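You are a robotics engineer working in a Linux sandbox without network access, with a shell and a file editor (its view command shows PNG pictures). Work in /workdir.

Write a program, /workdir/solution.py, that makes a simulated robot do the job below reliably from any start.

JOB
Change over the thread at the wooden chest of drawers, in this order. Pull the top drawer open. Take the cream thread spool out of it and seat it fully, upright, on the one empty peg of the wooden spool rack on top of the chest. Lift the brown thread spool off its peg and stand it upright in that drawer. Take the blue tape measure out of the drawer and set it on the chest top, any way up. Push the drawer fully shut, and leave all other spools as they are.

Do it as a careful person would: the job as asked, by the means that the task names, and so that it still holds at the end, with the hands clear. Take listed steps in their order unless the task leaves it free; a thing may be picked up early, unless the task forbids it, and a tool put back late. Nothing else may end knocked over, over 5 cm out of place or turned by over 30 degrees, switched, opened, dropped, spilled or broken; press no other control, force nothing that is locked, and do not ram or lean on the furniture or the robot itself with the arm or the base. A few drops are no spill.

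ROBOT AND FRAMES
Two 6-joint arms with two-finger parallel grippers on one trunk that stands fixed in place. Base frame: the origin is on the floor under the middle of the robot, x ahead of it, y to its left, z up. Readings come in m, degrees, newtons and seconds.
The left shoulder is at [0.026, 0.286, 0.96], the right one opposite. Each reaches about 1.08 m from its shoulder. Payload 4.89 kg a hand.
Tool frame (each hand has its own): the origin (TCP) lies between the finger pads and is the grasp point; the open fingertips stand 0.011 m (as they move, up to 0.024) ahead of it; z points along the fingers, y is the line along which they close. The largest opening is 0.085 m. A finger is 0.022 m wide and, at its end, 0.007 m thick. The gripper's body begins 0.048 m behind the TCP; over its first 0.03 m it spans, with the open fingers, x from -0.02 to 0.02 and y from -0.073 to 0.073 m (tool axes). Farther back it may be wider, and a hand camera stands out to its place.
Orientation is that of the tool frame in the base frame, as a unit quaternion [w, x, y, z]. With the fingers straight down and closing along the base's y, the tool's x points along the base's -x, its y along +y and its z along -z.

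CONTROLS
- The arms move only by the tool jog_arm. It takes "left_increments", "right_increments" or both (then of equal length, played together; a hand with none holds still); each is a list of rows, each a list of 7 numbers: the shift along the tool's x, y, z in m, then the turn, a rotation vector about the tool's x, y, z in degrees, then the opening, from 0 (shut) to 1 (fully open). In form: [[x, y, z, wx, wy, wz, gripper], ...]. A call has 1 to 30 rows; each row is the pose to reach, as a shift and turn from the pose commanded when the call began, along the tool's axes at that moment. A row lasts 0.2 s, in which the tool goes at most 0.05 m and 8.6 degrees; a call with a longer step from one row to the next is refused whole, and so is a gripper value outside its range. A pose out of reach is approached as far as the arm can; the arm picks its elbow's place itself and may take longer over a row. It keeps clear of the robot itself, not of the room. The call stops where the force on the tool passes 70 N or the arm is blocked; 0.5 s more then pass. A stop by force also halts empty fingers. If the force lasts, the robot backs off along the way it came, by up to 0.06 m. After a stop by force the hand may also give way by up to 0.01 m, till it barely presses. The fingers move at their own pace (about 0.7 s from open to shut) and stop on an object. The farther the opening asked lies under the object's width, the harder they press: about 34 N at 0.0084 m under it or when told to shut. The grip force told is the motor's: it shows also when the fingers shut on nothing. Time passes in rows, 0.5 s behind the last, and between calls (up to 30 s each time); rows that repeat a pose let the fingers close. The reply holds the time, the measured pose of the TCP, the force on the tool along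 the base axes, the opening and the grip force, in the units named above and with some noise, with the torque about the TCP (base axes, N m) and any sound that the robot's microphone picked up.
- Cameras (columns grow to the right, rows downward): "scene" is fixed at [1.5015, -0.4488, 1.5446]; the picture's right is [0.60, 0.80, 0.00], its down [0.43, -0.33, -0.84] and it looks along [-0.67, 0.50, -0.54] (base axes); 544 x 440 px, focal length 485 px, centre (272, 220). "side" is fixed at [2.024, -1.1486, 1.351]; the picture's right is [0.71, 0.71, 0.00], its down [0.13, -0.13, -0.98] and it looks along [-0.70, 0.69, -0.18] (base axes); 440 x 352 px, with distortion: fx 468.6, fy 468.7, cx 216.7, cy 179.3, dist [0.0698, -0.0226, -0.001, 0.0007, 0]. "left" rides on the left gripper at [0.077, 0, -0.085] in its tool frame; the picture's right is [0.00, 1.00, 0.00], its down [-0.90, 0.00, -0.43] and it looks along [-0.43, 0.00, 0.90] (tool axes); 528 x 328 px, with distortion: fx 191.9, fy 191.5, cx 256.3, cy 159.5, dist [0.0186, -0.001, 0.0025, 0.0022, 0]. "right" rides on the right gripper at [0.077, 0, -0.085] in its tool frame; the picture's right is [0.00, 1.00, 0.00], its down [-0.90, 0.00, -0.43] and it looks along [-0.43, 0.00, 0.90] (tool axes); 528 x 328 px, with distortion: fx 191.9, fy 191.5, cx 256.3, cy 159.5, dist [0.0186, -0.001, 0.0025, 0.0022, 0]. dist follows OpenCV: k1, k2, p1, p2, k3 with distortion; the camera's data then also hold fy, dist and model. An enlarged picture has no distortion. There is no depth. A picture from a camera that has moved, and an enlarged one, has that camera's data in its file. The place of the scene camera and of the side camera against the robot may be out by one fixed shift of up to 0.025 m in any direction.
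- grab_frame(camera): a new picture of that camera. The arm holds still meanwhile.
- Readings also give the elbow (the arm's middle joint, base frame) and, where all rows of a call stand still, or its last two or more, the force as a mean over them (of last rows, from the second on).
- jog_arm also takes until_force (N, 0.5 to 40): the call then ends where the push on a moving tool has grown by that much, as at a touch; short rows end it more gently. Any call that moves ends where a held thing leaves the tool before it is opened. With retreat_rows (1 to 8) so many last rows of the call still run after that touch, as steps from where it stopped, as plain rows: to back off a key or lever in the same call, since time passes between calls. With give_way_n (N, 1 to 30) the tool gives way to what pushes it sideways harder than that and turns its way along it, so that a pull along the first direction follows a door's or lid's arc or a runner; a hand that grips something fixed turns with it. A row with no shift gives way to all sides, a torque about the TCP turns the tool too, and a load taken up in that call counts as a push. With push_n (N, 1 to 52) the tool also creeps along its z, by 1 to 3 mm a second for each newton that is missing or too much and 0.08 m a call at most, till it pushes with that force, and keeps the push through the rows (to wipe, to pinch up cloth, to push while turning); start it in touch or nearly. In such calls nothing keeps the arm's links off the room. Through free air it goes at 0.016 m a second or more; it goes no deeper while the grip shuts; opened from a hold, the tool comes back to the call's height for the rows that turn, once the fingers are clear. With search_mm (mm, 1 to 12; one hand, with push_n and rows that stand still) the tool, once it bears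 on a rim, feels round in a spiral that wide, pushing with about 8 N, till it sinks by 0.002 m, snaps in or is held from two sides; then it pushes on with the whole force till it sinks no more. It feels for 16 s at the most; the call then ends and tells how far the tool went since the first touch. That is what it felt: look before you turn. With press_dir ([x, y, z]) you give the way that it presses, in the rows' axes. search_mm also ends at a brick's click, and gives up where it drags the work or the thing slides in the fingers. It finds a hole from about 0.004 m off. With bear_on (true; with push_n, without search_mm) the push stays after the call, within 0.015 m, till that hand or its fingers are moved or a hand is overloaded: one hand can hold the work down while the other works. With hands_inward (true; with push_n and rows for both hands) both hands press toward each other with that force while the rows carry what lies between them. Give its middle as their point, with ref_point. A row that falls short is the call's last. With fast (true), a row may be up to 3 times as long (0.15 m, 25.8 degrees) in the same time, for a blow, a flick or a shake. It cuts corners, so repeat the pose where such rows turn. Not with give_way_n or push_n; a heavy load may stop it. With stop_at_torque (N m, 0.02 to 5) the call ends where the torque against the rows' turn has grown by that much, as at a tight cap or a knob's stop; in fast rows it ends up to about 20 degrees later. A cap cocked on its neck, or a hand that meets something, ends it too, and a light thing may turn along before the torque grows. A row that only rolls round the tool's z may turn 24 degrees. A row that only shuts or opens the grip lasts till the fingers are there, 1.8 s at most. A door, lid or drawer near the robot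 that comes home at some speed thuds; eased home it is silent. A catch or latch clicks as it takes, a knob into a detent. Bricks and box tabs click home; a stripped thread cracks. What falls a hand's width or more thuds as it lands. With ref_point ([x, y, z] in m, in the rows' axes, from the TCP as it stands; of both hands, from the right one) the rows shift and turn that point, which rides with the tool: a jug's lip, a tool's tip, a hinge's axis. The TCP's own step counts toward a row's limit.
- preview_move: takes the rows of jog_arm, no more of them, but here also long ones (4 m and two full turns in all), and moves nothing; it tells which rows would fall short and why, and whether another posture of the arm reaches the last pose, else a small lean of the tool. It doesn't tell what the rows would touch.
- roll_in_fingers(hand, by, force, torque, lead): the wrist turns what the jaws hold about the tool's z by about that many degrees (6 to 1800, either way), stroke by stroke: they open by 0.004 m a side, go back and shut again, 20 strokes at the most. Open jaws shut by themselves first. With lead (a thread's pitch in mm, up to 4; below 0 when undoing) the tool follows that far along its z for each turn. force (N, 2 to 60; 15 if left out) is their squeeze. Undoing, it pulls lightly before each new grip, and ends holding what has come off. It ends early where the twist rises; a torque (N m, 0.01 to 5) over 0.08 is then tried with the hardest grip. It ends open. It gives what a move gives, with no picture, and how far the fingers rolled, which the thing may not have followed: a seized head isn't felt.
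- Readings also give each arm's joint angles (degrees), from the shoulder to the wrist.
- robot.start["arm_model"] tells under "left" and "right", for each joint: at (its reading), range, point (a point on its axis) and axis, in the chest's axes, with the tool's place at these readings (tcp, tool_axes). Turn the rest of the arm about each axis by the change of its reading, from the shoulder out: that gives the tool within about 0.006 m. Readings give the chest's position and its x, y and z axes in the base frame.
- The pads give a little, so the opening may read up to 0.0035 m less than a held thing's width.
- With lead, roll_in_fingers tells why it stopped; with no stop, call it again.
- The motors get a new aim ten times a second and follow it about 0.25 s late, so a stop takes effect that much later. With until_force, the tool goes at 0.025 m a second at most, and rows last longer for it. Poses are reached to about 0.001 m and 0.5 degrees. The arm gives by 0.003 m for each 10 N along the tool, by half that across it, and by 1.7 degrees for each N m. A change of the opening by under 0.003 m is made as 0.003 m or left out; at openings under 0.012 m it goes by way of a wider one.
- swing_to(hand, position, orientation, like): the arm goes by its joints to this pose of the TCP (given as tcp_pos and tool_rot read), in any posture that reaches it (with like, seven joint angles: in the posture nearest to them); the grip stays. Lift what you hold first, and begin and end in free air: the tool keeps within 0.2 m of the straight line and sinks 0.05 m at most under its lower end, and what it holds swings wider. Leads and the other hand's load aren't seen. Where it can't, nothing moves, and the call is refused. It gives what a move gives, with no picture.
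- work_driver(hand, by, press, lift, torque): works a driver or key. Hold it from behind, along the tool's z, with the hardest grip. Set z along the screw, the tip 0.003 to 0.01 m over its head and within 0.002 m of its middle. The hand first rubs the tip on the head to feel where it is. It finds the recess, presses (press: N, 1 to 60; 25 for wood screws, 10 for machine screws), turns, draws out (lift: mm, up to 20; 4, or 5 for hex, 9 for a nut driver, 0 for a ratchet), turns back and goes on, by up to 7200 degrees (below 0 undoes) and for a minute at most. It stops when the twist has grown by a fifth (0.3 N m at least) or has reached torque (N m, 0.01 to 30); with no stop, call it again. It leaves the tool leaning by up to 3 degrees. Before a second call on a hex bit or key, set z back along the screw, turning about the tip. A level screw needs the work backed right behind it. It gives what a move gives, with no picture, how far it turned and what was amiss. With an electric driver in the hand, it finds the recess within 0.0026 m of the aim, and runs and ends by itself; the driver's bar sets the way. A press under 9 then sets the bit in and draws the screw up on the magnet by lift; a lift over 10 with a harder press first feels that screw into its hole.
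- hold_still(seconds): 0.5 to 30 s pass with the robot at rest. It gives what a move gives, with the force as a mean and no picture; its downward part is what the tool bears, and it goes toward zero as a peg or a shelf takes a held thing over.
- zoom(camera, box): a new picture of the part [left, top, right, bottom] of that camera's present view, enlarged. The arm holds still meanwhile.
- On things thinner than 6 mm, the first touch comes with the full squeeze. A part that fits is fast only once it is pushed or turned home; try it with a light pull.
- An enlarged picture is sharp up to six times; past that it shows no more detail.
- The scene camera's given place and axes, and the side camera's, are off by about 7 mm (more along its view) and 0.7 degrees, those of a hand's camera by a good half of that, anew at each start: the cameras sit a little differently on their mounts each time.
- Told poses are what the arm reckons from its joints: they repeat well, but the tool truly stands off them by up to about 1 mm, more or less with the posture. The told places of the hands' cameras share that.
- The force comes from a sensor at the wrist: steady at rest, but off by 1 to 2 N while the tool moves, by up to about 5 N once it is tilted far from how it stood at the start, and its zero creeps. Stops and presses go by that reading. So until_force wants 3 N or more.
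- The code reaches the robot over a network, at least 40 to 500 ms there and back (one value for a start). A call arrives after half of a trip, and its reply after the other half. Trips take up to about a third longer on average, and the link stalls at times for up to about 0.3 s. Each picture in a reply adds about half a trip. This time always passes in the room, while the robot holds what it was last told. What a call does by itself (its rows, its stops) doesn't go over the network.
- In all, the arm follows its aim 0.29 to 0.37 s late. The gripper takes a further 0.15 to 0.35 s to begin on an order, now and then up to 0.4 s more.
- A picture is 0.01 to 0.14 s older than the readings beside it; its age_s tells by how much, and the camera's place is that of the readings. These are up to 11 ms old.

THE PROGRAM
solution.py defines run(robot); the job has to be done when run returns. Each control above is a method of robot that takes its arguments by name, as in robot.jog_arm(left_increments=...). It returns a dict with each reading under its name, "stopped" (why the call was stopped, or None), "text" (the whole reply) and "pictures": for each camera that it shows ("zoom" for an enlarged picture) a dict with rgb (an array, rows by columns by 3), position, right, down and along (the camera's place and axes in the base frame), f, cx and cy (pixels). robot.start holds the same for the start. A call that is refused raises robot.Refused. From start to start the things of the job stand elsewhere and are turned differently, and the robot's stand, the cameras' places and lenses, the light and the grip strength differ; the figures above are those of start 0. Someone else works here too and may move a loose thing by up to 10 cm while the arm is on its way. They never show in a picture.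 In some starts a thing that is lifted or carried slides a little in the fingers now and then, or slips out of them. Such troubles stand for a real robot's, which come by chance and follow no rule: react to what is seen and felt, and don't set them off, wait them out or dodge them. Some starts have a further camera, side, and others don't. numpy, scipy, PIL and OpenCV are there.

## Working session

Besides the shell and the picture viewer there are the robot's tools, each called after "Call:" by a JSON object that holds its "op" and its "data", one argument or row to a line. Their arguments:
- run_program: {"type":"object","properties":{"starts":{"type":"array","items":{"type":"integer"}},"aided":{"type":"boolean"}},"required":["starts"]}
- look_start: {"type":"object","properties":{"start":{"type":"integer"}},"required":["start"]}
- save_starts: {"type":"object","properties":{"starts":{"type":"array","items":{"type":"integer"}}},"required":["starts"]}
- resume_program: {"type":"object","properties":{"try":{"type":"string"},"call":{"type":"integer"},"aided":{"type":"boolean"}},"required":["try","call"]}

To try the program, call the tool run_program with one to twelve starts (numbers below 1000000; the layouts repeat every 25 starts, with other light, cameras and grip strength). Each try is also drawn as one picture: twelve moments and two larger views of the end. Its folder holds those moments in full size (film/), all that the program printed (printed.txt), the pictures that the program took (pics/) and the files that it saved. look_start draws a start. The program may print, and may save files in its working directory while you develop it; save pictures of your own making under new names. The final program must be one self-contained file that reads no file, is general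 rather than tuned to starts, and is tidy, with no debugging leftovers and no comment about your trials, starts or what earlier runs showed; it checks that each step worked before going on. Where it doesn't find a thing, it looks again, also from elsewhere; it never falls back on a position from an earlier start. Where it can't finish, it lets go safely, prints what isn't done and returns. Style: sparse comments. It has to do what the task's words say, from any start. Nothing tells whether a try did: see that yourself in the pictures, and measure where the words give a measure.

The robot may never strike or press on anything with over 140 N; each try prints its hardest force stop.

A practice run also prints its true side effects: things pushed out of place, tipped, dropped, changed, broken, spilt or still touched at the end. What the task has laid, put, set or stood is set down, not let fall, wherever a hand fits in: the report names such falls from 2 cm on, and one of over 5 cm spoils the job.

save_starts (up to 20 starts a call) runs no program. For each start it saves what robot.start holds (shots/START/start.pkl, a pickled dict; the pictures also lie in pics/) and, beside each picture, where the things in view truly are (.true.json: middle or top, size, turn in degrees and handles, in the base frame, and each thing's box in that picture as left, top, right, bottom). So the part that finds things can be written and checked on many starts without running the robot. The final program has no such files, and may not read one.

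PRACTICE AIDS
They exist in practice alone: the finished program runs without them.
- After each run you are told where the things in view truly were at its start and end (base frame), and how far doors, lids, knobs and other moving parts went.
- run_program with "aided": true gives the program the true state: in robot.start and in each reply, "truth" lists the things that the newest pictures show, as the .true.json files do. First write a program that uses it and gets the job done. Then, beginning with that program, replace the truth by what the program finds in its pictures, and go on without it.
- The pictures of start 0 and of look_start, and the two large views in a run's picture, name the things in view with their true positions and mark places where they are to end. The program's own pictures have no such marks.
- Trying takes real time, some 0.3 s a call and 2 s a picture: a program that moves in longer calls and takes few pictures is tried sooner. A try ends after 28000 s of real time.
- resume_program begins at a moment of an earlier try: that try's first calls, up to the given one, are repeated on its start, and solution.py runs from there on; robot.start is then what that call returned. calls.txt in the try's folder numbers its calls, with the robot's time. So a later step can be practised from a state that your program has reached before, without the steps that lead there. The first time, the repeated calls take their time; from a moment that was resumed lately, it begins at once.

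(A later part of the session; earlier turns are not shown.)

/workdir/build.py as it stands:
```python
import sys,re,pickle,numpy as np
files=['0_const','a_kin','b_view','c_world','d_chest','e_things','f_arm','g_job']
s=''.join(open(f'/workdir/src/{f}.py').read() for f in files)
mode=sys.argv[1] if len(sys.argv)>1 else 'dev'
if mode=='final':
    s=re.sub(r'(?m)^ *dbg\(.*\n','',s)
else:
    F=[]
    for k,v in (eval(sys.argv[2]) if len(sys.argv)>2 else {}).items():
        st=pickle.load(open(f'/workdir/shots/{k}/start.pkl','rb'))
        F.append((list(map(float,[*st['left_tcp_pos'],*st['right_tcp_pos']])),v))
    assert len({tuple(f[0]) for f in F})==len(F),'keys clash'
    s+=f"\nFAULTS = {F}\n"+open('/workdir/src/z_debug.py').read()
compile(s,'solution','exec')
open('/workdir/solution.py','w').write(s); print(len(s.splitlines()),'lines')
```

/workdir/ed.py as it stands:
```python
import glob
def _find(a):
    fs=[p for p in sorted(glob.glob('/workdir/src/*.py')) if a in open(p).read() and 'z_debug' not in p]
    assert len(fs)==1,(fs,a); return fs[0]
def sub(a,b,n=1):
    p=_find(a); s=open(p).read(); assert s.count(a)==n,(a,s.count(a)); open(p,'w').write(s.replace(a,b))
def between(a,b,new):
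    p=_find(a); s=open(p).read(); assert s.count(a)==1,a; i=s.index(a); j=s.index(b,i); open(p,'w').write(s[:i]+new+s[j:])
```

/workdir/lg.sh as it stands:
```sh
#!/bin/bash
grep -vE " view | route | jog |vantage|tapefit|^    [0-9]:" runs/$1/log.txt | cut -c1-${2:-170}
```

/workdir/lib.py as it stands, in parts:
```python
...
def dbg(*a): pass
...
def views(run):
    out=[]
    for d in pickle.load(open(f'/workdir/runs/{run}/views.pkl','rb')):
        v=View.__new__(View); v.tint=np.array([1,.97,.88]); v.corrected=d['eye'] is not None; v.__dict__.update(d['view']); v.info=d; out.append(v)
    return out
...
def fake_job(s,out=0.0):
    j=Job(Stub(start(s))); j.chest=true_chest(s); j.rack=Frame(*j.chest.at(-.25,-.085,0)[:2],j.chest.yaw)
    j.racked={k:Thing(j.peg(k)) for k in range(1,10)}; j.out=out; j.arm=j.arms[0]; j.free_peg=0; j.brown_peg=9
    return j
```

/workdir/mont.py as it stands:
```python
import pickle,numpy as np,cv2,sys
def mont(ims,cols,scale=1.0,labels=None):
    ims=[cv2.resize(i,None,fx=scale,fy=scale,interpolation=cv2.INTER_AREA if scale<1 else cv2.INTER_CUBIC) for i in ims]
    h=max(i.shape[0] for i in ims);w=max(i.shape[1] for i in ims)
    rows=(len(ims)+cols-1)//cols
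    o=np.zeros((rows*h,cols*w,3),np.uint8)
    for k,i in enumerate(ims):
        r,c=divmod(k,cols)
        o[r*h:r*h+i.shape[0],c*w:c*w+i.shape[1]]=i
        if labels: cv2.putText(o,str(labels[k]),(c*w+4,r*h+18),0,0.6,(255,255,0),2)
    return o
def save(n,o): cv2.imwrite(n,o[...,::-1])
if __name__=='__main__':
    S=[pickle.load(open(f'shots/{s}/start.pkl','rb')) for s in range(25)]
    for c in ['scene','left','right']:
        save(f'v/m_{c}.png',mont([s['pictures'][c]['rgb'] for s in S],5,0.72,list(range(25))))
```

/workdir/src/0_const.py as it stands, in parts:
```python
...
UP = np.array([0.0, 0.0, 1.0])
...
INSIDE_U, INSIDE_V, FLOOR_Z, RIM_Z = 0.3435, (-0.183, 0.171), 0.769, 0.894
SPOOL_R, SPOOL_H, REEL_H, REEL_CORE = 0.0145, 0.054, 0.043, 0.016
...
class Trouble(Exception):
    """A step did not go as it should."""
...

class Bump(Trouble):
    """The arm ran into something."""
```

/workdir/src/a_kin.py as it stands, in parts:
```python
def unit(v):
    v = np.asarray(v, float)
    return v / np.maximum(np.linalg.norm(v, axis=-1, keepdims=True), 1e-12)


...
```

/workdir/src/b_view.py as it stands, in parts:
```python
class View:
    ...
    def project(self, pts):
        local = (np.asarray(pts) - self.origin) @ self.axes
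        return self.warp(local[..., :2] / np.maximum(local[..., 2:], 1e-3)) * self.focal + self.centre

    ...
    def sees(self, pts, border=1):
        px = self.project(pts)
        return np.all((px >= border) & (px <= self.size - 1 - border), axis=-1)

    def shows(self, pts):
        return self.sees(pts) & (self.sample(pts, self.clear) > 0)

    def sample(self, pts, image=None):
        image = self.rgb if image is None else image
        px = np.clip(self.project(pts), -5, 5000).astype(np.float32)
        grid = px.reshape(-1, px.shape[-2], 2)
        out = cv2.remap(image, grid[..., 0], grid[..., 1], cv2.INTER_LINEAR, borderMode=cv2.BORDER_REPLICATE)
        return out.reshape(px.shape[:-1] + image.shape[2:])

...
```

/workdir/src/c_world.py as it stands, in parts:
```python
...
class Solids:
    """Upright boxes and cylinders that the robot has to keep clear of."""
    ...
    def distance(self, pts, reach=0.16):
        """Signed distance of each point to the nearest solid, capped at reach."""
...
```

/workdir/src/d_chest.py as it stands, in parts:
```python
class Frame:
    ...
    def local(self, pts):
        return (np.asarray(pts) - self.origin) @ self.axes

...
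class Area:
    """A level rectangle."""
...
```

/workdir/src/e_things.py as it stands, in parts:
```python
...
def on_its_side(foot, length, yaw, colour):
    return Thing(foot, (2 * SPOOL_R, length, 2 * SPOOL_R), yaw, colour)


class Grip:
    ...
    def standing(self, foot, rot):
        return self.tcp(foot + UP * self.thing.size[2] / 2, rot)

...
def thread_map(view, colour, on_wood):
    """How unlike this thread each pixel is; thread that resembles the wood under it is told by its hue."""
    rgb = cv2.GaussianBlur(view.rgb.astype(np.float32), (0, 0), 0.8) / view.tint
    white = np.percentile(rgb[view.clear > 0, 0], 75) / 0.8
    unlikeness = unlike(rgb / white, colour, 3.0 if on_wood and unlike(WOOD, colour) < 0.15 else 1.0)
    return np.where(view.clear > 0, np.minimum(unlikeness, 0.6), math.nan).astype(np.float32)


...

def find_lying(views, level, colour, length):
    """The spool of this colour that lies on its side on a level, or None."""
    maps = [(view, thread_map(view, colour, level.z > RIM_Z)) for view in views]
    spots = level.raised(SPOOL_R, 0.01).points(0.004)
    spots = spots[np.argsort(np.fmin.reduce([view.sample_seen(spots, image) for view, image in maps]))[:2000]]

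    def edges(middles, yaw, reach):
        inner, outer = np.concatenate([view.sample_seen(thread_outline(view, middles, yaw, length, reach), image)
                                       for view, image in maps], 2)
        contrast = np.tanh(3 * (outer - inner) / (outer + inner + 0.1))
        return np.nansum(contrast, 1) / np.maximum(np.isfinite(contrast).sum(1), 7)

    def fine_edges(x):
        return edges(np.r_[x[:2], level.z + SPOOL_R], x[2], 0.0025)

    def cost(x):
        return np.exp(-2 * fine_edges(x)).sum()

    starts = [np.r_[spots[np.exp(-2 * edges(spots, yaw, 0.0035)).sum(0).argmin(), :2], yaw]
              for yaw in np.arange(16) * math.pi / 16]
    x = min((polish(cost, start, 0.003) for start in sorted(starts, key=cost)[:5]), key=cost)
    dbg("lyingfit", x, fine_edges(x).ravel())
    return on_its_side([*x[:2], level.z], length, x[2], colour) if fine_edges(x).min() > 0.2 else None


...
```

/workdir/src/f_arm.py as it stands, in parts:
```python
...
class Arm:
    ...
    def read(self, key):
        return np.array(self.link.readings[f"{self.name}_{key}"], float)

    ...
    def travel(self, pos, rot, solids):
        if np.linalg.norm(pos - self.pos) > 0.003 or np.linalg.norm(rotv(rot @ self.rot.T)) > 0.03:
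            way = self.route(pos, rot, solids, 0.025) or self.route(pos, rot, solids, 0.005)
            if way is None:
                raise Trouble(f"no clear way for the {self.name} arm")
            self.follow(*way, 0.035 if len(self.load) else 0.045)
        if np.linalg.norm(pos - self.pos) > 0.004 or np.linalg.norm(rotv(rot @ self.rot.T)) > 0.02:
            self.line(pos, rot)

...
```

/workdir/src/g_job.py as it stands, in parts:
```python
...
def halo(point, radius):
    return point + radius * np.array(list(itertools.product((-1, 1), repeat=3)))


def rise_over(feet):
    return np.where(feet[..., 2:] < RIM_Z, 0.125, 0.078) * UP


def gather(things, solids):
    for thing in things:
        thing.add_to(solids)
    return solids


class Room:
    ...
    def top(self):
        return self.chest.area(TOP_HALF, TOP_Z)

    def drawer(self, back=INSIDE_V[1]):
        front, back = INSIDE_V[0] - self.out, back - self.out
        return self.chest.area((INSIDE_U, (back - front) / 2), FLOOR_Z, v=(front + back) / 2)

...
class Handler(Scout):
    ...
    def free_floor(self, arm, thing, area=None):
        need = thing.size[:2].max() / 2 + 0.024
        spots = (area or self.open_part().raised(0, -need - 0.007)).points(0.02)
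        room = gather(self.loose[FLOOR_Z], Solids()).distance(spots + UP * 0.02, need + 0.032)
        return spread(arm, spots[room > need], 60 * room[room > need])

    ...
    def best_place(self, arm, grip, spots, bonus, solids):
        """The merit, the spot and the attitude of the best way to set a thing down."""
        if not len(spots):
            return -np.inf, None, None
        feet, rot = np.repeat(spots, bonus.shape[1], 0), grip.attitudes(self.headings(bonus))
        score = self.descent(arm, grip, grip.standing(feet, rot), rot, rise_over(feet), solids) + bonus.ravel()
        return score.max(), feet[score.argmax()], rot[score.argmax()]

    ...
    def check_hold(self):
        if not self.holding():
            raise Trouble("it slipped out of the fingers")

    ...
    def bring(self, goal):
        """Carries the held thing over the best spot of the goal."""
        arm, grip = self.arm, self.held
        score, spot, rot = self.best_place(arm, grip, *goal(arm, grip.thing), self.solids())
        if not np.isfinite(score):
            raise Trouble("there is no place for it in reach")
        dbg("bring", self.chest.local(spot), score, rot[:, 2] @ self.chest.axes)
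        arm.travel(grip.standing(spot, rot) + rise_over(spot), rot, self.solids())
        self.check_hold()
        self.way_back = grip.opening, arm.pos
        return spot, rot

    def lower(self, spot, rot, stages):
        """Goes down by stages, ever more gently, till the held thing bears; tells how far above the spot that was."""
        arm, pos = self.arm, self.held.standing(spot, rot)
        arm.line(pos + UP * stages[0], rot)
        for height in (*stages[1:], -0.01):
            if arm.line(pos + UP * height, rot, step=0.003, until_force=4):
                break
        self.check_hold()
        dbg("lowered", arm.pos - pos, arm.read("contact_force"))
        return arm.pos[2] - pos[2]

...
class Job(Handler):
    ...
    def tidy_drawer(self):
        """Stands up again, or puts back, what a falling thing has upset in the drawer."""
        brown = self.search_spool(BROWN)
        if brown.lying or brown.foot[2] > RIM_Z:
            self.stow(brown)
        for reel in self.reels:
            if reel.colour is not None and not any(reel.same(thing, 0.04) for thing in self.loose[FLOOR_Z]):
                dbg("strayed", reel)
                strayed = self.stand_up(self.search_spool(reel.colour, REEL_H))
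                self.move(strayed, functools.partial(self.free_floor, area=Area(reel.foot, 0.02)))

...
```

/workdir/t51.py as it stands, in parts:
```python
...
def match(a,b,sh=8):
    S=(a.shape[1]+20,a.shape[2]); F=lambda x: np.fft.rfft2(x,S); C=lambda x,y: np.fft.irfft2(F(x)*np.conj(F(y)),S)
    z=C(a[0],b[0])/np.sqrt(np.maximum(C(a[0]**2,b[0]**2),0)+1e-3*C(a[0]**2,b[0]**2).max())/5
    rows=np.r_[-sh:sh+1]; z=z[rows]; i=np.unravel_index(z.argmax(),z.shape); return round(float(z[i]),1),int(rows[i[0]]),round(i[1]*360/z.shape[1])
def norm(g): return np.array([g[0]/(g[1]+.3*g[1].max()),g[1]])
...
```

```bash
cd /workdir && for r in 043_start5 ; do echo == $r; ./lg.sh $r 150 | grep -av "hidden\|rack F\|lowered\|survey\| again\| ends" | awk '/placed.*h0.067/{f=1} f' | head -48; done; ./lg.sh 043_start1 150 | grep -a "placed\|TROUBLE\|strayed\|gripped" | tail -16
```

```text
== 043_start5
[185 377 735] placed T([0.6497 0.1708 0.95  ],h0.0670,yaw59.9) T([0.6506 0.1714 0.95  ],h0.0670,yaw60.8)
    T([ 1.201 -0.105  0.769],h0.0443,c[0.49 0.32 0.37])
    T([ 0.8007 -0.1042  0.769 ],h0.0431,c[0.54 0.38 0.31])
    T([ 0.9008 -0.1045  0.769 ],h0.0437,c[0.32 0.25 0.38])
    T([ 1.0009 -0.1047  0.769 ],h0.0439,c[0.57 0.48 0.2 ])
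    T([ 1.101  -0.1049  0.769 ],h0.0440,c[0.18 0.33 0.34])
    T([0.7608 0.0235 0.769 ],h0.0548,c[0.36 0.24 0.17])
[204 400 785] plan -15.3709 right 55 [0.     0.     0.0165] [-0.4398  0.3682 -0.8192] False
[212 424 813] gripped 0.0272 [0.8 1.2 1.7] [-0.0003 -0.0003 -0.    ]
[213 426 817] bring [-0.291  -0.3555  0.769 ] -8.1984 [-0.7094  0.4096 -0.5736]
[221 445 846] lyingfit [ 0.6882 -0.0391  0.7189] [0.0507 0.2503 0.8028 0.0547]
[221 445 847] placed T([ 0.7085 -0.0598  0.769 ],h0.0290,yaw59.9,c[0.54 0.38 0.31]) None
[221 445 847] TROUBLE it does not stand where it was set down 
    T([ 1.1004 -0.1052  0.769 ],h0.0444,c[0.17 0.31 0.32])
    T([ 1.2001 -0.1054  0.769 ],h0.0447,c[0.52 0.35 0.39])
    T([ 0.9005 -0.1049  0.769 ],h0.0443,c[0.32 0.27 0.38])
    T([ 1.0004 -0.105   0.769 ],h0.0445,c[0.55 0.48 0.21])
    T([0.7606 0.0228 0.769 ],h0.0552,c[0.37 0.26 0.2 ])
[240 466 890] strayed T([ 0.8006 -0.1046  0.769 ],h0.0423,c[0.55 0.39 0.31])
[240 466 900] lyingfit [ 0.6833 -0.0515  1.357 ] [0.2315 0.1254 0.7514 0.0126]
    T([0.6495 0.1732 0.95  ],h0.0670,yaw59.8)
[256 512 970] lyingfit [0.6953 0.1682 0.9348] [0.1966 0.33   0.2686 0.2942]
[256 512 970] TROUBLE the spool was not found 
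    T([ 1.2002 -0.1059  0.769 ],h0.0448,c[0.5  0.33 0.38])
    T([ 0.9004 -0.1051  0.769 ],h0.0446,c[0.28 0.21 0.35])
    T([ 1.0003 -0.1054  0.769 ],h0.0448,c[0.56 0.48 0.22])
    T([ 1.1005 -0.1055  0.769 ],h0.0444,c[0.16 0.29 0.3 ])
    T([0.7606 0.0225 0.769 ],h0.0559,c[0.39 0.28 0.21])
[278 566 1045] strayed T([ 0.8006 -0.1046  0.769 ],h0.0423,c[0.55 0.39 0.31])
[278 566 1056] lyingfit [ 0.6978 -0.0792  1.0353] [-0.004   0.7416  0.1704  0.1085]
    T([0.6498 0.1726 0.95  ],h0.0670,yaw59.2)
[293 612 1144] lyingfit [0.675  0.2111 1.716 ] [0.177  0.379  0.2702 0.239 ]
[293 612 1144] TROUBLE the spool was not found 
    T([ 1.1988 -0.1058  0.769 ],h0.0457,c[0.52 0.35 0.39])
    T([ 0.9004 -0.1051  0.769 ],h0.0449,c[0.29 0.23 0.36])
    T([ 1.0001 -0.1054  0.769 ],h0.0450,c[0.54 0.47 0.2 ])
    T([ 1.0996 -0.1056  0.769 ],h0.0453,c[0.17 0.31 0.32])
    T([0.7605 0.0225 0.769 ],h0.0556,c[0.36 0.26 0.21])
[313 660 1227] strayed T([ 0.8006 -0.1046  0.769 ],h0.0423,c[0.55 0.39 0.31])
[313 660 1236] lyingfit [ 0.6993 -0.0797  1.0477] [0.0198 0.693  0.2308 0.1156]
[325 700 1306] lyingfit [0.6788 0.222  2.6951] [0.2223 0.2995 0.2823 0.3846]
[330 716 1332] lyingfit [0.6833 0.2185 2.8406] [0.4426 0.3368 0.2373 0.7076]
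[335 723 1344] lyingfit [0.687  0.2141 0.9905] [0.8636 0.4231 0.7791 0.5722]
[340 728 1356] lyingfit [0.6821 0.2206 1.186 ] [0.6556 0.3093 0.4358 0.3553]
[345 732 1366] lyingfit [0.685  0.2087 0.8203] [0.8569 0.2181 0.1571 0.408 ]
[350 737 1378] lyingfit [0.7085 0.2344 0.8986] [0.2434 0.4867 0.8699 0.0467]
[350 737 1396] plan -23.7899 left -20 [0.     0.     0.0165] [ 0.3363 -0.0625 -0.9397] False
[353 763 1429] lyingfit [0.7313 0.184  1.2413] [0.5648 0.8144 0.3299 0.4076]
[44 125 255] gripped 0.0291 [ 0.  -0.3 -0.9] [-0.0003 -0.     -0.0001]
[45 127 259] TROUBLE the left arm was stopped: stopped in row 9 (left hand): the held thing left the tool; the commanded pose is now the measured one 
[105 225 464] gripped 0.0173 [-0.4  0.3 -0.1] [-0.0004 -0.0004  0.0004]
[105 225 464] TROUBLE the fingers missed it 
[137 282 577] gripped 0.0285 [-0.2 -0.3 -1.7] [-0.0002  0.0002  0.0009]
[159 333 662] gripped 0.0291 [-0.8 -1.6  1.2] [ 0.0003 -0.0006  0.0005]
[167 352 697] placed T([0.5637 0.1709 0.769 ],h0.0540,c[0.29 0.19 0.12]) T([0.5641 0.1712 0.769 ],h0.0540,c[0.29 0.19 0.12])
[174 372 729] gripped 0.0720 [ 0.8  0.8 -2.5] [ 0.0002 -0.0004 -0.0001]
[181 389 761] placed T([0.8328 0.2269 0.95  ],h0.0670,yaw-45.1) T([0.8329 0.227  0.95  ],h0.0670,yaw314.5)
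[206 445 840] gripped 0.0269 [ 0.9 -0.4  4.3] [-0.0002  0.0003  0.0006]
[208 454 855] TROUBLE the left arm was stopped: stopped in row 25 (left hand): the held thing left the tool; the commanded pose is now the measured on
[226 485 906] strayed T([0.6335 0.3565 0.769 ],h0.0430,c[0.34 0.27 0.41])
[243 518 960] gripped 0.0272 [ 1.8  1.6 -1.3] [-0.0001  0.0007  0.0003]
[251 537 987] placed T([0.6205 0.3688 0.769 ],h0.0430,c[0.34 0.27 0.41]) T([0.6197 0.3698 0.769 ],h0.0430,c[0.34 0.27 0.41])
[251 537 1001] TROUBLE it is out of the hands' reach 
```

```bash
cd /workdir && cat > crops.py <<'E'
exec(open('lib.py').read())
import sys
V=views(sys.argv[1]); p=np.array(eval(sys.argv[2])); lo=int(sys.argv[3]); ims=[]
for i,v in enumerate(V):
    if i>=lo and v.sees(halo(p,0.03)).all() and v.shows(p[None]).all():
        s=v.focal[0]/np.linalg.norm(v.origin-p)
        c=v.project(p); w=int(0.15*s)
        im=cv2.getRectSubPix(v.rgb.astype(np.uint8),(w,w),(float(c[0]),float(c[1])))
        im=cv2.resize(im,(240,240),interpolation=cv2.INTER_CUBIC); cv2.putText(im,str(i),(3,15),0,.5,(255,0,0),1)
        ims.append(im)
ims=ims[:8]
while len(ims)%4: ims.append(ims[0]*0)
cv2.imwrite('v/a.png',np.vstack([np.hstack(ims[i:i+4]) for i in range(0,len(ims),4)])[...,::-1])
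E
grep -a "^\[22[01] .* view" runs/043_start5/log.txt; python3 crops.py 043_start5 "[0.70,-0.06,0.785]" $(grep -a "^\[221 .* view" runs/043_start5/log.txt | awk '{print $5}')
```

```text
[221 445 846]  view 85 420
```

View /workdir/v/a.png

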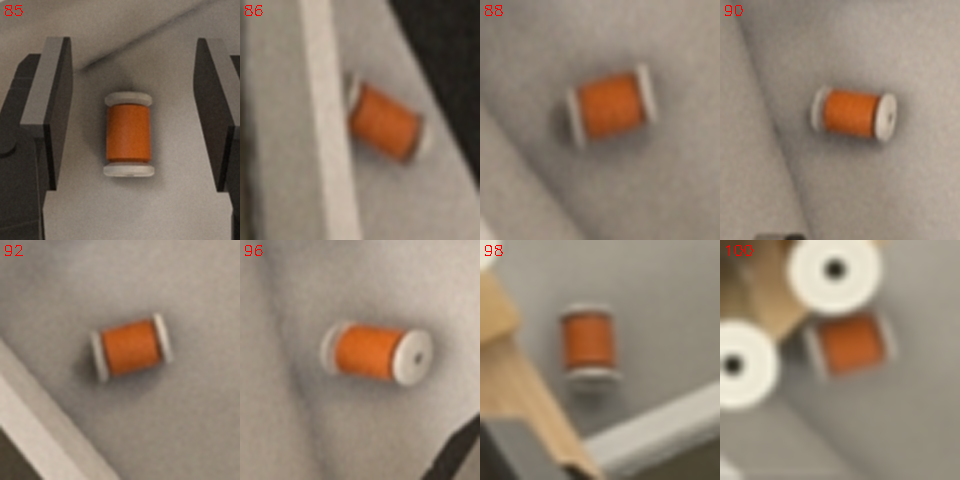

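```bash
cd /workdir && cat > t83.py <<'E'
exec(open('lib.py').read())
import re
def samples_of(views, top, lo=0.006):
    out=[]
    for view in views:
        sight = view.origin - top
        toward, slope = unit(sight * (1, 1, 0)), sight[2] / max(np.hypot(*sight[:2]), 1e-6)
        across = np.cross(UP, toward)
        depths = np.arange(0.004, 0.0125, 0.001) * slope
        depths = depths[(depths > lo) & (depths < 0.034)]
        pts = np.array([top + toward * (SPOOL_R - 0.002) + across * d - UP * depth for depth in depths for d in (-0.004, 0, 0.004)])
        if len(pts) and view.sees(np.r_[pts, [top]], 3).all():
            white = view.sample(top + 0.009 * np.array([across, -across, toward, -toward])).mean(0)
            out.extend((view.sample(pts) / np.maximum(white, 1)))
    return np.array(out)
for run in ('043_start5','043_start0','043_start2','042_start8'):
    V=views(run); L=open(f'runs/{run}/log.txt',errors='ignore').read().splitlines()
    i=next(k for k,l in enumerate(L) if l.rstrip().endswith('survey'))
    ids=[]; 
    for l in L[:i][::-1]:
        if 'rack F' in l or 'slid' in l: break
        m=re.search(r' view (\d+)',l)
        if m: ids.append(int(m.group(1)))
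    print(run,ids)
    for l in L[i+1:i+8]:
        m=re.match(r'    T\(\[(.*?)\],h([\d.]+),c\[(.*?)\]',l)
        if not m: continue
        foot=np.array(m.group(1).split(),float); h=float(m.group(2))
        S=samples_of([V[k] for k in ids],foot+UP*h)
        if not len(S): continue
        lo=S.min(1)
        print(h,m.group(3),len(S),'dark half',np.round(np.median(S[lo<=np.median(lo)],0),2),'quarter',np.round(np.median(S[lo<=np.percentile(lo,25)],0),2))
V=views('043_start5')
for k in (85,88,90,96):
    v=V[k]; rgb=v.rgb.astype(np.float32)/v.tint; w=np.percentile(rgb[v.clear>0,0],75)/0.8
    print(k,np.round(v.sample(np.array([[0.7,-0.07,0.79],[0.705,-0.065,0.79]]),rgb.astype(np.float32))/w,2))
E
python3 t83.py
```

```text
043_start5 [23, 22, 21, 20, 19, 18, 17, 16]
0.043 0.31 0.25 0.37 168 dark half [0.27 0.2  0.34] quarter [0.25 0.18 0.33]
0.0428 0.56 0.48 0.19 144 dark half [0.56 0.48 0.16] quarter [0.57 0.48 0.15]
0.0427 0.17 0.32 0.33 138 dark half [0.16 0.31 0.32] quarter [0.15 0.3  0.31]
0.0424 0.48 0.32 0.36 129 dark half [0.45 0.29 0.34] quarter [0.42 0.27 0.3 ]
0.0423 0.55 0.39 0.31 99 dark half [0.5  0.36 0.29] quarter [0.4  0.28 0.23]
0.054 0.76 0.72 0.59 102 dark half [0.68 0.64 0.54] quarter [0.64 0.61 0.51]
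043_start0 [23, 22, 21, 20, 19, 18, 17, 16]
0.044 0.61 0.37 0.26 84 dark half [0.55 0.33 0.23] quarter [0.62 0.36 0.22]
0.0444 0.29 0.25 0.35 117 dark half [0.25 0.18 0.31] quarter [0.22 0.17 0.3 ]
0.0444 0.54 0.46 0.2  180 dark half [0.5  0.43 0.15] quarter [0.49 0.41 0.14]
0.0447 0.15 0.31 0.31 147 dark half [0.14 0.29 0.29] quarter [0.14 0.29 0.3 ]
0.045 0.51 0.33 0.39 120 dark half [0.43 0.29 0.33] quarter [0.4  0.27 0.31]
0.0552 0.74 0.7  0.59 183 dark half [0.71 0.68 0.56] quarter [0.71 0.67 0.55]
043_start2 [13, 12, 11, 10]
0.045 0.55 0.33 0.21 51 dark half [0.54 0.32 0.2 ] quarter [0.57 0.32 0.19]
0.0451 0.3  0.25 0.37 90 dark half [0.26 0.19 0.34] quarter [0.26 0.18 0.34]
0.0451 0.66 0.56 0.27 90 dark half [0.67 0.56 0.19] quarter [0.69 0.57 0.16]
0.045 0.2  0.39 0.39 90 dark half [0.19 0.38 0.39] quarter [0.17 0.38 0.38]
0.0446 0.62 0.4  0.46 48 dark half [0.56 0.37 0.41] quarter [0.52 0.34 0.38]
0.0561 0.62 0.58 0.49 54 dark half [0.6  0.57 0.47] quarter [0.6  0.56 0.46]
042_start8 [21, 20, 19, 18, 17, 16]
0.042 0.54 0.36 0.42 99 dark half [0.53 0.34 0.4 ] quarter [0.52 0.33 0.38]
0.0425 0.62 0.52 0.24 102 dark half [0.63 0.52 0.21] quarter [0.62 0.52 0.17]
0.0424 0.21 0.36 0.37 126 dark half [0.18 0.35 0.36] quarter [0.17 0.35 0.36]
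0.0428 0.54 0.39 0.35 63 dark half [0.53 0.37 0.32] quarter [0.49 0.33 0.26]
0.043 0.38 0.32 0.43 108 dark half [0.26 0.19 0.32] quarter [0.24 0.18 0.32]
0.0532 0.58 0.54 0.45 144 dark half [0.5  0.47 0.39] quarter [0.41 0.38 0.32]
85 [[0.26 0.22 0.21]
 [0.71 0.35 0.12]]
88 [[0.51 0.41 0.37]
 [0.69 0.36 0.15]]
90 [[0.44 0.32 0.29]
 [0.75 0.4  0.16]]
96 [[0.49 0.43 0.41]
 [0.76 0.41 0.17]]
```

```bash
cd /workdir && grep -al "no clear way" runs/*/printed.txt; cat ck_lying.py; cat mk_lying.py | head -40; for r in runs/0[2-4]*; do grep -a "left the tool\|slipped" $r/printed.txt 2>/dev/null | cut -d: -f1; done | sort | uniq -c
```

```text
runs/025_start114/printed.txt
runs/025_start118/printed.txt
runs/025_start123/printed.txt
runs/043_start0/printed.txt
from lib import *
import lib,sys
last=[None]
def dbg2(*a): last[0]=a
lib.dbg=dbg2
C=pickle.load(open('lying.pkl','rb')); t0=time.time(); good=[];bad=0;neg=[]
for n,c in enumerate(C):
    vs=[]
    for d in c['views']:
        v=View.__new__(View); v.__dict__.update(d); vs.append(v)
    r=find_lying(vs,Area(*c['area']),c['col'],SPOOL_H); e=last[0][-1]
    if c['ref'] is None: ok=r is None; neg.append(e.min())
    else:
        ok=r is not None and np.linalg.norm(r.foot-c['ref'][0])<0.005 and abs(math.sin(r.yaw-c['ref'][1]))<0.17
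        if ok: good.append(e.min())
    if not ok: bad+=1; print(n,c['run'],c['kind'],'cream' if c['col'][1]>.4 else 'brown',c['area'][0][2],c['ref'] and (c['ref'][0],round(math.degrees(c['ref'][1])%180)),r and (r.foot,round(math.degrees(r.yaw)%180)),e.round(2))
print('bad',bad,'of',len(C),'lowest good',np.sort(good)[:8].round(3),'neg',np.round(neg,3),time.time()-t0)
from lib import *
import re,os
cases=[]
num=r'[-\d.e+]+'
def things(l):
    out=[]
    for m in re.finditer(r'T\(\[([^\]]*)\],h([\d.]+)(?:,yaw([-\d.]+))?(?:,c\[([^\]]*)\])?\)',l):
        out.append((np.array(m[1].split(),float),float(m[2]),m[3] and math.radians(float(m[3])),m[4] and np.array(m[4].split(),float)))
    return out
for f in sorted(glob.glob('runs/0*/log.txt')):
    run=f.split('/')[1]
    if int(run[:3])<19: continue
    L=open(f).read().splitlines()
    if not any('lyingfit' in l for l in L): continue
    V=views(run); s=int(run.split('start')[1]); chest=true_chest(s)
    last=[];groups=[];cur=[]
    for k,l in enumerate(L):
        m=re.search(r' view (\d+)',l)
        if m: last.append(int(m[1]))
        if '] hidden' in l: cur+=last[-2:]
        if '] survey' in l: groups.append(cur); cur=[]
        if 'lyingfit' in l:
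            nxt=L[k+1]; T=things(nxt)
            if re.search(r'\] (ends|again|placed) ',nxt) and T:
                col=CREAM if T[0][3][1]>0.4 else BROWN
                ref=T[1] if len(T)>1 else T[0]
                cases.append(dict(run=run,views=[V[last[-1]]],area=Area(T[0][0],0.02 if ' ends ' in nxt else 0.06),col=col,ref=(ref[0],ref[2]),kind='one'))
            else:
                fut=next((things(x)[0] for x in L[k+1:] if re.search(r'\] (ends|again) ',x) and things(x) and things(x)[0][1]<0.03),None)
                if run=='035_start2': fut=(np.array([0.7902,0.1998,0.95]),0.029,math.radians(165.5),np.array(CREAM))
                if fut is None: continue
                vs=[V[i] for i in groups[-1]]; j=fake_job(s%25,vs[0].info['out']); 
                ontop=np.mean([v.origin[2] for v in vs])>1.25
                level=j.top() if ontop else j.drawer()
                here=abs(fut[0][2]-level.z)<0.02
                cases.append(dict(run=run,views=vs,area=level,col=CREAM if fut[3][1]>0.4 else BROWN,ref=(fut[0],fut[2]) if here else None,kind='survey'))
for c in cases:
    c['views']=[{k:v for k,v in v.__dict__.items() if k!='info'} for v in c['views']]; a=c['area']; c['area']=(a.middle,a.half,a.yaw)
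pickle.dump(cases,open('lying.pkl','wb')); print(len(cases))
     12 lay out tape
     17 seat cream
     17 stow brown
     12 tidy drawer
```

```bash
cd /workdir && cat > e25.py <<'E'
from ed import *
sub('''    maps = [(view, thread_map(view, colour, level.z > RIM_Z)) for view in views]
''','''    # A standing reel shows so little thread that its colour comes out too grey.
    thread = np.square(colour) / np.cbrt(np.prod(colour) + 1e-9) if length == REEL_H else colour
    maps = [(view, thread_map(view, thread, level.z > RIM_Z)) for view in views]
''')
sub('''        room = gather(self.loose[FLOOR_Z], Solids()).distance(spots + UP * 0.02, need + 0.032)
''','''        others = gather(itertools.filterfalse(thing.same, self.loose[FLOOR_Z]), Solids())
        room = others.distance(spots + UP * 0.02, need + 0.032)
''')
sub('area=Area(reel.foot, 0.02)','area=Area(reel.foot, 0.007)')
sub('''class Bump(Trouble):''','''class NoWay(Trouble):
    """The arm cannot get to a pose without touching something."""


class Bump(Trouble):''')
sub('raise Trouble(f"no clear way','raise NoWay(f"no clear way')
between('''        """Carries the held thing over the best spot of the goal."""''','''    def lower(self''','''        """Carries the held thing over the best spot of the goal to which there is a clear way."""
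        arm, grip, solids = self.arm, self.held, self.solids()
        spots, bonus = goal(arm, grip.thing)
        while True:
            score, spot, rot = self.best_place(arm, grip, spots, bonus, solids)
            if not np.isfinite(score):
                raise Trouble("there is no place for it in reach")
            dbg("bring", self.chest.local(spot), score, rot[:, 2] @ self.chest.axes)
            with contextlib.suppress(NoWay):
                arm.travel(grip.standing(spot, rot) + rise_over(spot), rot, solids)
                break
            others = np.linalg.norm(spots - spot, axis=1) > 0.07
            spots, bonus = spots[others], bonus[others]
        self.check_hold()
        self.way_back = grip.opening, arm.pos
        return spot, rot

''')
E
python3 e25.py && cat > t84.py <<'E'
from lib import *
import lib,re
last=[None]
def dbg2(*a): last[0]=a
lib.dbg=dbg2
def things(l):
    return [(np.array(m[1].split(),float),float(m[2]),m[3] and float(m[3]),m[4] and np.array(m[4].split(),float)) for m in re.finditer(r'T\(\[([^\]]*)\],h([\d.]+)(?:,yaw([-\d.]+))?(?:,c\[([^\]]*)\])?\)',l)]
for run in ('043_start5','043_start0','043_start2','043_start1','038_start7'):
    L=open(f'runs/{run}/log.txt',errors='ignore').read().splitlines(); V=views(run); s=int(run.split('start')[1])
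    lastv=[];cur=[];groups=[];col=None;n=0;ones=[]
    for k,l in enumerate(L):
        m=re.search(r' view (\d+)',l)
        if m: lastv.append(int(m[1]))
        if '] hidden' in l: cur+=lastv[-2:]
        if '] survey' in l: groups.append(cur); cur=[]
        if 'strayed' in l: col=things(l)[0][3]
        if 'lyingfit' in l and col is not None:
            old=np.array(re.findall(r'\[([^\]]*)\]',l)[-1].split(),float).min()
            if re.search(r'\] (ends|again|placed) ',L[k+1]):
                T=things(L[k+1])
                if T[0][0][2]>0.9: continue
                r=find_lying([V[lastv[-1]]],Area(T[0][0],0.02),col,REEL_H); ones.append((round(old,2),round(float(last[0][-1].min()),2)))
            elif '] survey' in ''.join(L[k-9:k]) and n<4:
                vs=[V[i] for i in groups[-1]]; j=fake_job(s%25,vs[0].info['out']); top=np.mean([v.origin[2] for v in vs])>1.25; n+=1
                r=find_lying(vs,j.top() if top else j.drawer(),col,REEL_H)
                print(run,'top' if top else 'drawer','old',l.split('lyingfit')[1][:28],round(old,2),'new',last[0][1],last[0][-1].min().round(2))
    print(run,'single views old/new',[(float(a),b) for a,b in ones[:14]])
E
python3 t84.py
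```

```text
043_start5 drawer old  [ 0.6833 -0.0515  1.357 ] [ 0.01 new [ 0.7097 -0.0597  1.0433] 0.84
043_start5 top old  [0.6953 0.1682 0.9348] [0.1 0.2 new [1.4018 0.3913 0.0775] 0.01
043_start5 drawer old  [ 0.6978 -0.0792  1.0353] [ -0.0 new [ 0.7095 -0.0597  1.0356] 0.84
043_start5 top old  [0.675  0.2111 1.716 ] [0.1 0.18 new [0.6887 0.0594 1.0373] -0.02
043_start5 single views old/new []
043_start0 drawer old  [ 0.689  -0.0046  1.4386] [ 0.73 new [ 0.6893 -0.0046  1.4174] 0.62
043_start0 drawer old  [ 0.6969 -0.0051  1.4305] [ 0.69 new [ 0.6971 -0.0048  1.3825] 0.81
043_start0 drawer old  [ 0.9028 -0.0832  3.1675] [ 0.66 new [ 0.9035 -0.0832  3.1569] 0.83
043_start0 drawer old  [ 0.7718 -0.0816  0.3127] [ 0.64 new [ 0.7722 -0.0816  0.2538] 0.56
043_start0 single views old/new [(0.66, 0.95), (0.54, 0.66), (0.62, 0.96), (0.56, 0.74), (0.6, 0.95), (0.47, 0.95), (0.71, 0.94), (0.73, 0.68), (0.71, 0.81), (0.48, 0.75), (0.6, 0.93), (0.58, 0.9), (0.54, 0.91), (0.55, 0.92)]
043_start2 drawer old  [0.6299 0.2638 2.3506] [0.8 0.8 new [0.6314 0.2621 0.6871] -0.0
043_start2 single views old/new [(0.35, 0.74), (0.44, 0.68)]
043_start1 drawer old  [0.5512 0.369  1.649 ] [0.7 0.71 new [0.5509 0.3693 1.6645] 0.7
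043_start1 single views old/new [(0.62, 0.85), (0.66, 0.74), (0.64, 0.93)]
038_start7 drawer old  [0.7247 0.382  0.0046] [0.9 0.86 new [0.7186 0.3828 1.5999] 0.03
038_start7 drawer old  [0.6899 0.5123 3.1189] [0.7 0.7 new [0.6852 0.5131 1.6057] 0.07
038_start7 drawer old  [0.6912 0.4249 1.2572] [0.9 0.9 new [0.6933 0.4263 2.7262] 0.0
038_start7 drawer old  [0.651  0.2563 3.3906] [0.8 0.87 new [0.6512 0.2548 1.8448] 0.13
038_start7 single views old/new [(0.65, 0.27), (0.67, 0.45), (0.71, 0.34), (0.65, 0.4), (0.52, 0.47), (0.64, 0.35), (0.66, 0.1), (0.7, 0.3), (0.8, 0.31), (0.74, 0.33), (0.77, 0.17), (0.63, 0.36), (0.83, 0.18), (0.59, 0.37)]
```

```bash
cd /workdir && cat > e26.py <<'E'
from ed import *
sub('''def find_lying(views, level, colour, length):
    """The spool of this colour that lies on its side on a level, or None."""
    # A standing reel shows so little thread that its colour comes out too grey.
    thread = np.square(colour) / np.cbrt(np.prod(colour) + 1e-9) if length == REEL_H else colour
    maps = [(view, thread_map(view, thread, level.z > RIM_Z)) for view in views]
''','''def fit_thread(views, level, colour, length):
    """The place and turn at which the outline of a lying spool's thread fits the views, or None."""
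    maps = [(view, thread_map(view, colour, level.z > RIM_Z)) for view in views]
''')
sub('''    return on_its_side([*x[:2], level.z], length, x[2], colour) if fine_edges(x).min() > 0.2 else None
''','''    return x if fine_edges(x).min() > 0.2 else None


def find_lying(views, level, colour, length):
    """The spool of this colour that lies on its side on a level, or None."""
    x = fit_thread(views, level, colour, length)
    if x is None and length == REEL_H:
        # A standing reel shows so little thread that its colour may come out too grey.
        x = fit_thread(views, level, np.square(colour) / np.cbrt(np.prod(colour) + 1e-9), length)
    return None if x is None else on_its_side([*x[:2], level.z], length, x[2], colour)
''')
E
python3 e26.py && python3 t84.py | cut -c1-150 && python3 build.py dev "{0:[('reel',-0.1,0.03,0.07)],2:[('reel',0.0,-0.03,0.08)],7:[('reel',-0.2,0.02,0.08)],5:[('reel',-0.2,0.02,0.08)]}"
```

```text
043_start5 drawer old  [ 0.6833 -0.0515  1.357 ] [ 0.01 new [ 0.7097 -0.0597  1.0433] 0.84
043_start5 top old  [0.6953 0.1682 0.9348] [0.1 0.2 new [0.6953 0.168  0.9409] 0.2
043_start5 drawer old  [ 0.6978 -0.0792  1.0353] [ -0.0 new [ 0.7095 -0.0597  1.0356] 0.84
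043_start5 top old  [0.675  0.2111 1.716 ] [0.1 0.18 new [0.6887 0.0594 1.0373] -0.02
043_start5 single views old/new []
043_start0 drawer old  [ 0.689  -0.0046  1.4386] [ 0.73 new [ 0.6891 -0.0046  1.4388] 0.51
043_start0 drawer old  [ 0.6969 -0.0051  1.4305] [ 0.69 new [ 0.6968 -0.0051  1.4258] 0.69
043_start0 drawer old  [ 0.9028 -0.0832  3.1675] [ 0.66 new [ 0.9028 -0.0832  0.0375] 0.65
043_start0 drawer old  [ 0.7718 -0.0816  0.3127] [ 0.64 new [ 0.7716 -0.0818  0.2905] 0.38
043_start0 single views old/new [(0.66, 0.65), (0.54, 0.51), (0.62, 0.61), (0.56, 0.55), (0.6, 0.62), (0.47, 0.47), (0.71, 0.7), (0.73, 0.72), (0.71, 
043_start2 drawer old  [0.6299 0.2638 2.3506] [0.8 0.8 new [0.6299 0.2638 2.3529] 0.81
043_start2 single views old/new [(0.35, 0.37), (0.44, 0.46)]
043_start1 drawer old  [0.5512 0.369  1.649 ] [0.7 0.71 new [0.5511 0.3691 1.6482] 0.73
043_start1 single views old/new [(0.62, 0.68), (0.66, 0.69), (0.64, 0.7)]
038_start7 drawer old  [0.7247 0.382  0.0046] [0.9 0.86 new [0.7247 0.3821 0.0008] 0.86
038_start7 drawer old  [0.6899 0.5123 3.1189] [0.7 0.7 new [0.6899 0.5124 3.1197] 0.7
038_start7 drawer old  [0.6912 0.4249 1.2572] [0.9 0.9 new [0.6912 0.4249 1.2607] 0.91
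038_start7 drawer old  [0.651  0.2563 3.3906] [0.8 0.87 new [0.651  0.2563 0.2486] 0.87
038_start7 single views old/new [(0.65, 0.66), (0.67, 0.67), (0.71, 0.71), (0.65, 0.65), (0.52, 0.69), (0.64, 0.65), (0.66, 0.67), (0.7, 0.71), (0.8, 
1972 lines
```

Call:
{"op": "run_program", "data": {
  "starts": [0,2,7,5]
}}

```text
start 0: the program ran to its end; ended at 861 s after 415 calls; force stops 0; side effects: spool brown tipped; picture: runs/044_start0/film.png
truly, at the start (base frame, m): top notions chest drawer middle [0.95, 0.228, 0.81], slid to 0.0 (shut 0.0, open 0.343); free peg top [0.677, 0.106, 0.962], turned 0.0 degrees; thread spool middle [0.723, 0.314, 0.989], turned 0.0 degrees; notions chest top top [0.95, 0.295, 0.95], turned 0.0 degrees; thread spool middle [0.677, 0.21, 0.989], turned 0.0 degrees; thread spool middle [0.677, 0.158, 0.989], turned 0.0 degrees; thread spool middle [0.677, 0.262, 0.989], turned 0.0 degrees; thread spool middle [0.677, 0.314, 0.989], turned 0.0 degrees; thread spool middle [0.723, 0.21, 0.989], turned 0.0 degrees; thread spool middle [0.723, 0.158, 0.989], turned 0.0 degrees; thread spool middle [0.723, 0.262, 0.989], turned 0.0 degrees; thread spool middle [0.723, 0.106, 0.989], turned 0.0 degrees; spool rack middle [0.7, 0.21, 0.975], turned 0.0 degrees
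truly, at the end (base frame, m): top notions chest drawer middle [0.95, -0.115, 0.81], slid to 0.343 (shut 0.0, open 0.343); thread spool middle [0.679, 0.104, 0.989], turned -12.0 degrees; free peg top [0.679, 0.105, 0.962], turned 1.0 degrees; thread spool middle [0.636, 0.094, 0.796], turned -10.0 degrees; top notions chest drawer inside top [0.95, -0.054, 0.769], turned 0.0 degrees; tape measure middle [0.795, -0.169, 0.803], turned -23.0 degrees; notions chest top top [0.95, 0.295, 0.95], turned 0.0 degrees; thread spool middle [0.678, 0.209, 0.989], turned 0.0 degrees; thread spool middle [0.678, 0.157, 0.989], turned 0.0 degrees; thread spool middle [0.677, 0.261, 0.989], turned 1.0 degrees; thread spool middle [0.677, 0.313, 0.989], turned 1.0 degrees; thread spool middle [0.723, 0.209, 0.989], turned 1.0 degrees; thread spool middle [0.723, 0.158, 0.989], turned 1.0 degrees; thread spool middle [0.723, 0.261, 0.989], turned 1.0 degrees; spool rack middle [0.701, 0.209, 0.975], turned 1.0 degrees; thread spool middle [0.724, 0.106, 0.989], turned 1.0 degrees
truly, parts that move: top notions chest drawer slides from 0 (shut) to 343 (open) mm: 0 at the start, 0 to 343 on the way, 343 at the end; second notions chest drawer slides from 0 (shut) to 343 (open) mm: 0 at the start, 0 to 0 on the way, 0 at the end
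stow brown: the left arm was stopped: stopped in row 21 (left hand): the held thing left the tool; the commanded pose is now the measured one
stow brown: the right arm was stopped: stopped in row 7 (right hand): the held thing left the tool; the commanded pose is now the measured one
stow brown: it is no longer where it was
stow brown: it is no longer where it was
stow brown: the spool was not found
stow brown: it is no longer where it was
stow brown: it is no longer where it was
stow brown: the spool was not found
Not done: stand the brown spool in the drawer; set the tape measure on the top; put right what a fall may have upset in the drawer; shut the drawer

start 2: the program ran to its end; ended at 497 s after 175 calls; force stops 0; side effects: none; picture: runs/044_start2/film.png
truly, at the start (base frame, m): top notions chest drawer middle [0.797, 0.051, 0.81], slid to 0.0 (shut 0.0, open 0.343); free peg top [0.904, 0.33, 0.962], turned -135.0 degrees; thread spool middle [1.019, 0.151, 0.989], turned -135.0 degrees; notions chest top top [0.845, 0.004, 0.95], turned -135.0 degrees; measuring jug middle [0.704, -0.138, 1.022], turned -135.0 degrees
truly, at the end (base frame, m): top notions chest drawer middle [0.797, 0.051, 0.81], slid to 0.0 (shut 0.0, open 0.343); thread spool middle [0.905, 0.33, 0.989], turned 6.0 degrees; free peg top [0.904, 0.33, 0.962], turned -135.0 degrees; thread spool middle [0.82, -0.058, 0.796], turned 105.0 degrees; tape measure middle [0.834, 0.226, 0.983], turned 29.0 degrees; notions chest top top [0.845, 0.004, 0.95], turned -135.0 degrees; measuring jug middle [0.704, -0.138, 1.022], turned -135.0 degrees
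truly, parts that move: top notions chest drawer slides from 0 (shut) to 343 (open) mm: 0 at the start, 0 to 343 on the way, 0 at the end; second notions chest drawer slides from 0 (shut) to 343 (open) mm: 0 at the start, 0 to 0 on the way, 0 at the end
tidy drawer: injected reel
Done.

start 7: the program ran to its end; ended at 657 s after 286 calls; force stops 0; side effects: none; picture: runs/044_start7/film.png
truly, at the start (base frame, m): top notions chest drawer middle [0.797, 0.051, 0.81], slid to 0.0 (shut 0.0, open 0.343); free peg top [0.904, 0.33, 0.962], turned -135.0 degrees; thread spool middle [1.019, 0.151, 0.989], turned -135.0 degrees; notions chest top top [0.845, 0.004, 0.95], turned -135.0 degrees; measuring jug middle [0.704, -0.138, 1.022], turned -135.0 degrees
truly, at the end (base frame, m): top notions chest drawer middle [0.797, 0.051, 0.81], slid to -0.0 (shut 0.0, open 0.343); thread spool middle [0.905, 0.33, 0.989], turned -3.0 degrees; free peg top [0.904, 0.33, 0.962], turned -135.0 degrees; thread spool middle [0.807, -0.072, 0.796], turned 104.0 degrees; tape measure middle [0.62, 0.013, 0.983], turned -90.0 degrees; notions chest top top [0.845, 0.004, 0.95], turned -135.0 degrees; measuring jug middle [0.704, -0.138, 1.022], turned -135.0 degrees
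truly, parts that move: top notions chest drawer slides from 0 (shut) to 343 (open) mm: 0 at the start, 0 to 343 on the way, -0 at the end; second notions chest drawer slides from 0 (shut) to 343 (open) mm: 0 at the start, 0 to 0 on the way, 0 at the end
tidy drawer: injected reel
tidy drawer: the left arm was stopped: stopped in row 10 (left hand): the held thing left the tool; the commanded pose is now the measured one
Done.

start 5: the program ran to its end; ended at 1461 s after 644 calls; force stops 0; side effects: silk reel tipped; silk reel was pushed out of place; picture: runs/044_start5/film.png
truly, at the start (base frame, m): top notions chest drawer middle [1.0, 0.228, 0.81], slid to 0.0 (shut 0.0, open 0.343); free peg top [0.727, 0.106, 0.962], turned 0.0 degrees; thread spool middle [0.773, 0.314, 0.989], turned 0.0 degrees; notions chest top top [1.0, 0.295, 0.95], turned 0.0 degrees; thread spool middle [0.727, 0.262, 0.989], turned 0.0 degrees; thread spool middle [0.727, 0.314, 0.989], turned 0.0 degrees; thread spool middle [0.727, 0.21, 0.989], turned 0.0 degrees; thread spool middle [0.727, 0.158, 0.989], turned 0.0 degrees; thread spool middle [0.773, 0.262, 0.989], turned 0.0 degrees; thread spool middle [0.773, 0.21, 0.989], turned 0.0 degrees; spool rack middle [0.75, 0.21, 0.975], turned 0.0 degrees; thread spool middle [0.773, 0.158, 0.989], turned 0.0 degrees; thread spool middle [0.773, 0.106, 0.989], turned 0.0 degrees
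truly, at the end (base frame, m): top notions chest drawer middle [1.0, 0.228, 0.81], slid to 0.0 (shut 0.0, open 0.343); thread spool middle [0.727, 0.106, 0.989], turned -103.0 degrees; free peg top [0.727, 0.106, 0.962], turned 0.0 degrees; thread spool middle [0.82, 0.323, 0.796], turned 145.0 degrees; tape measure middle [0.649, 0.172, 0.983], turned -120.0 degrees; notions chest top top [1.0, 0.295, 0.95], turned 0.0 degrees; thread spool middle [0.727, 0.262, 0.989], turned 0.0 degrees; thread spool middle [0.727, 0.314, 0.989], turned 0.0 degrees; thread spool middle [0.727, 0.21, 0.989], turned 0.0 degrees; thread spool middle [0.727, 0.158, 0.989], turned 0.0 degrees; thread spool middle [0.773, 0.262, 0.989], turned 0.0 degrees; thread spool middle [0.773, 0.21, 0.989], turned 0.0 degrees; spool rack middle [0.75, 0.21, 0.975], turned 0.0 degrees; thread spool middle [0.773, 0.158, 0.989], turned 0.0 degrees; thread spool middle [0.773, 0.106, 0.989], turned 0.0 degrees; silk reel middle [0.792, 0.421, 0.964], turned 30.0 degrees
truly, parts that move: top notions chest drawer slides from 0 (shut) to 343 (open) mm: 0 at the start, 0 to 343 on the way, 0 at the end; second notions chest drawer slides from 0 (shut) to 343 (open) mm: 0 at the start, 0 to 0 on the way, 0 at the end
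stow brown: the left arm was stopped: stopped in row 7 (left hand): the held thing left the tool; the commanded pose is now the measured one
tidy drawer: it did not come to rest where it should
tidy drawer: the right arm was stopped: stopped in row 7 (right hand): the held thing left the tool; the commanded pose is now the measured one
tidy drawer: the right arm was stopped: stopped in row 20 (right hand): the held thing left the tool; the commanded pose is now the measured one
tidy drawer: the left arm was stopped: stopped in row 8 (left hand): the held thing left the tool; the commanded pose is now the measured one
tidy drawer: it does not stand where it was set down
tidy drawer: it is no longer where it was
tidy drawer: it is no longer where it was
tidy drawer: the spool was not found
Not done: put right what a fall may have upset in the drawer
```

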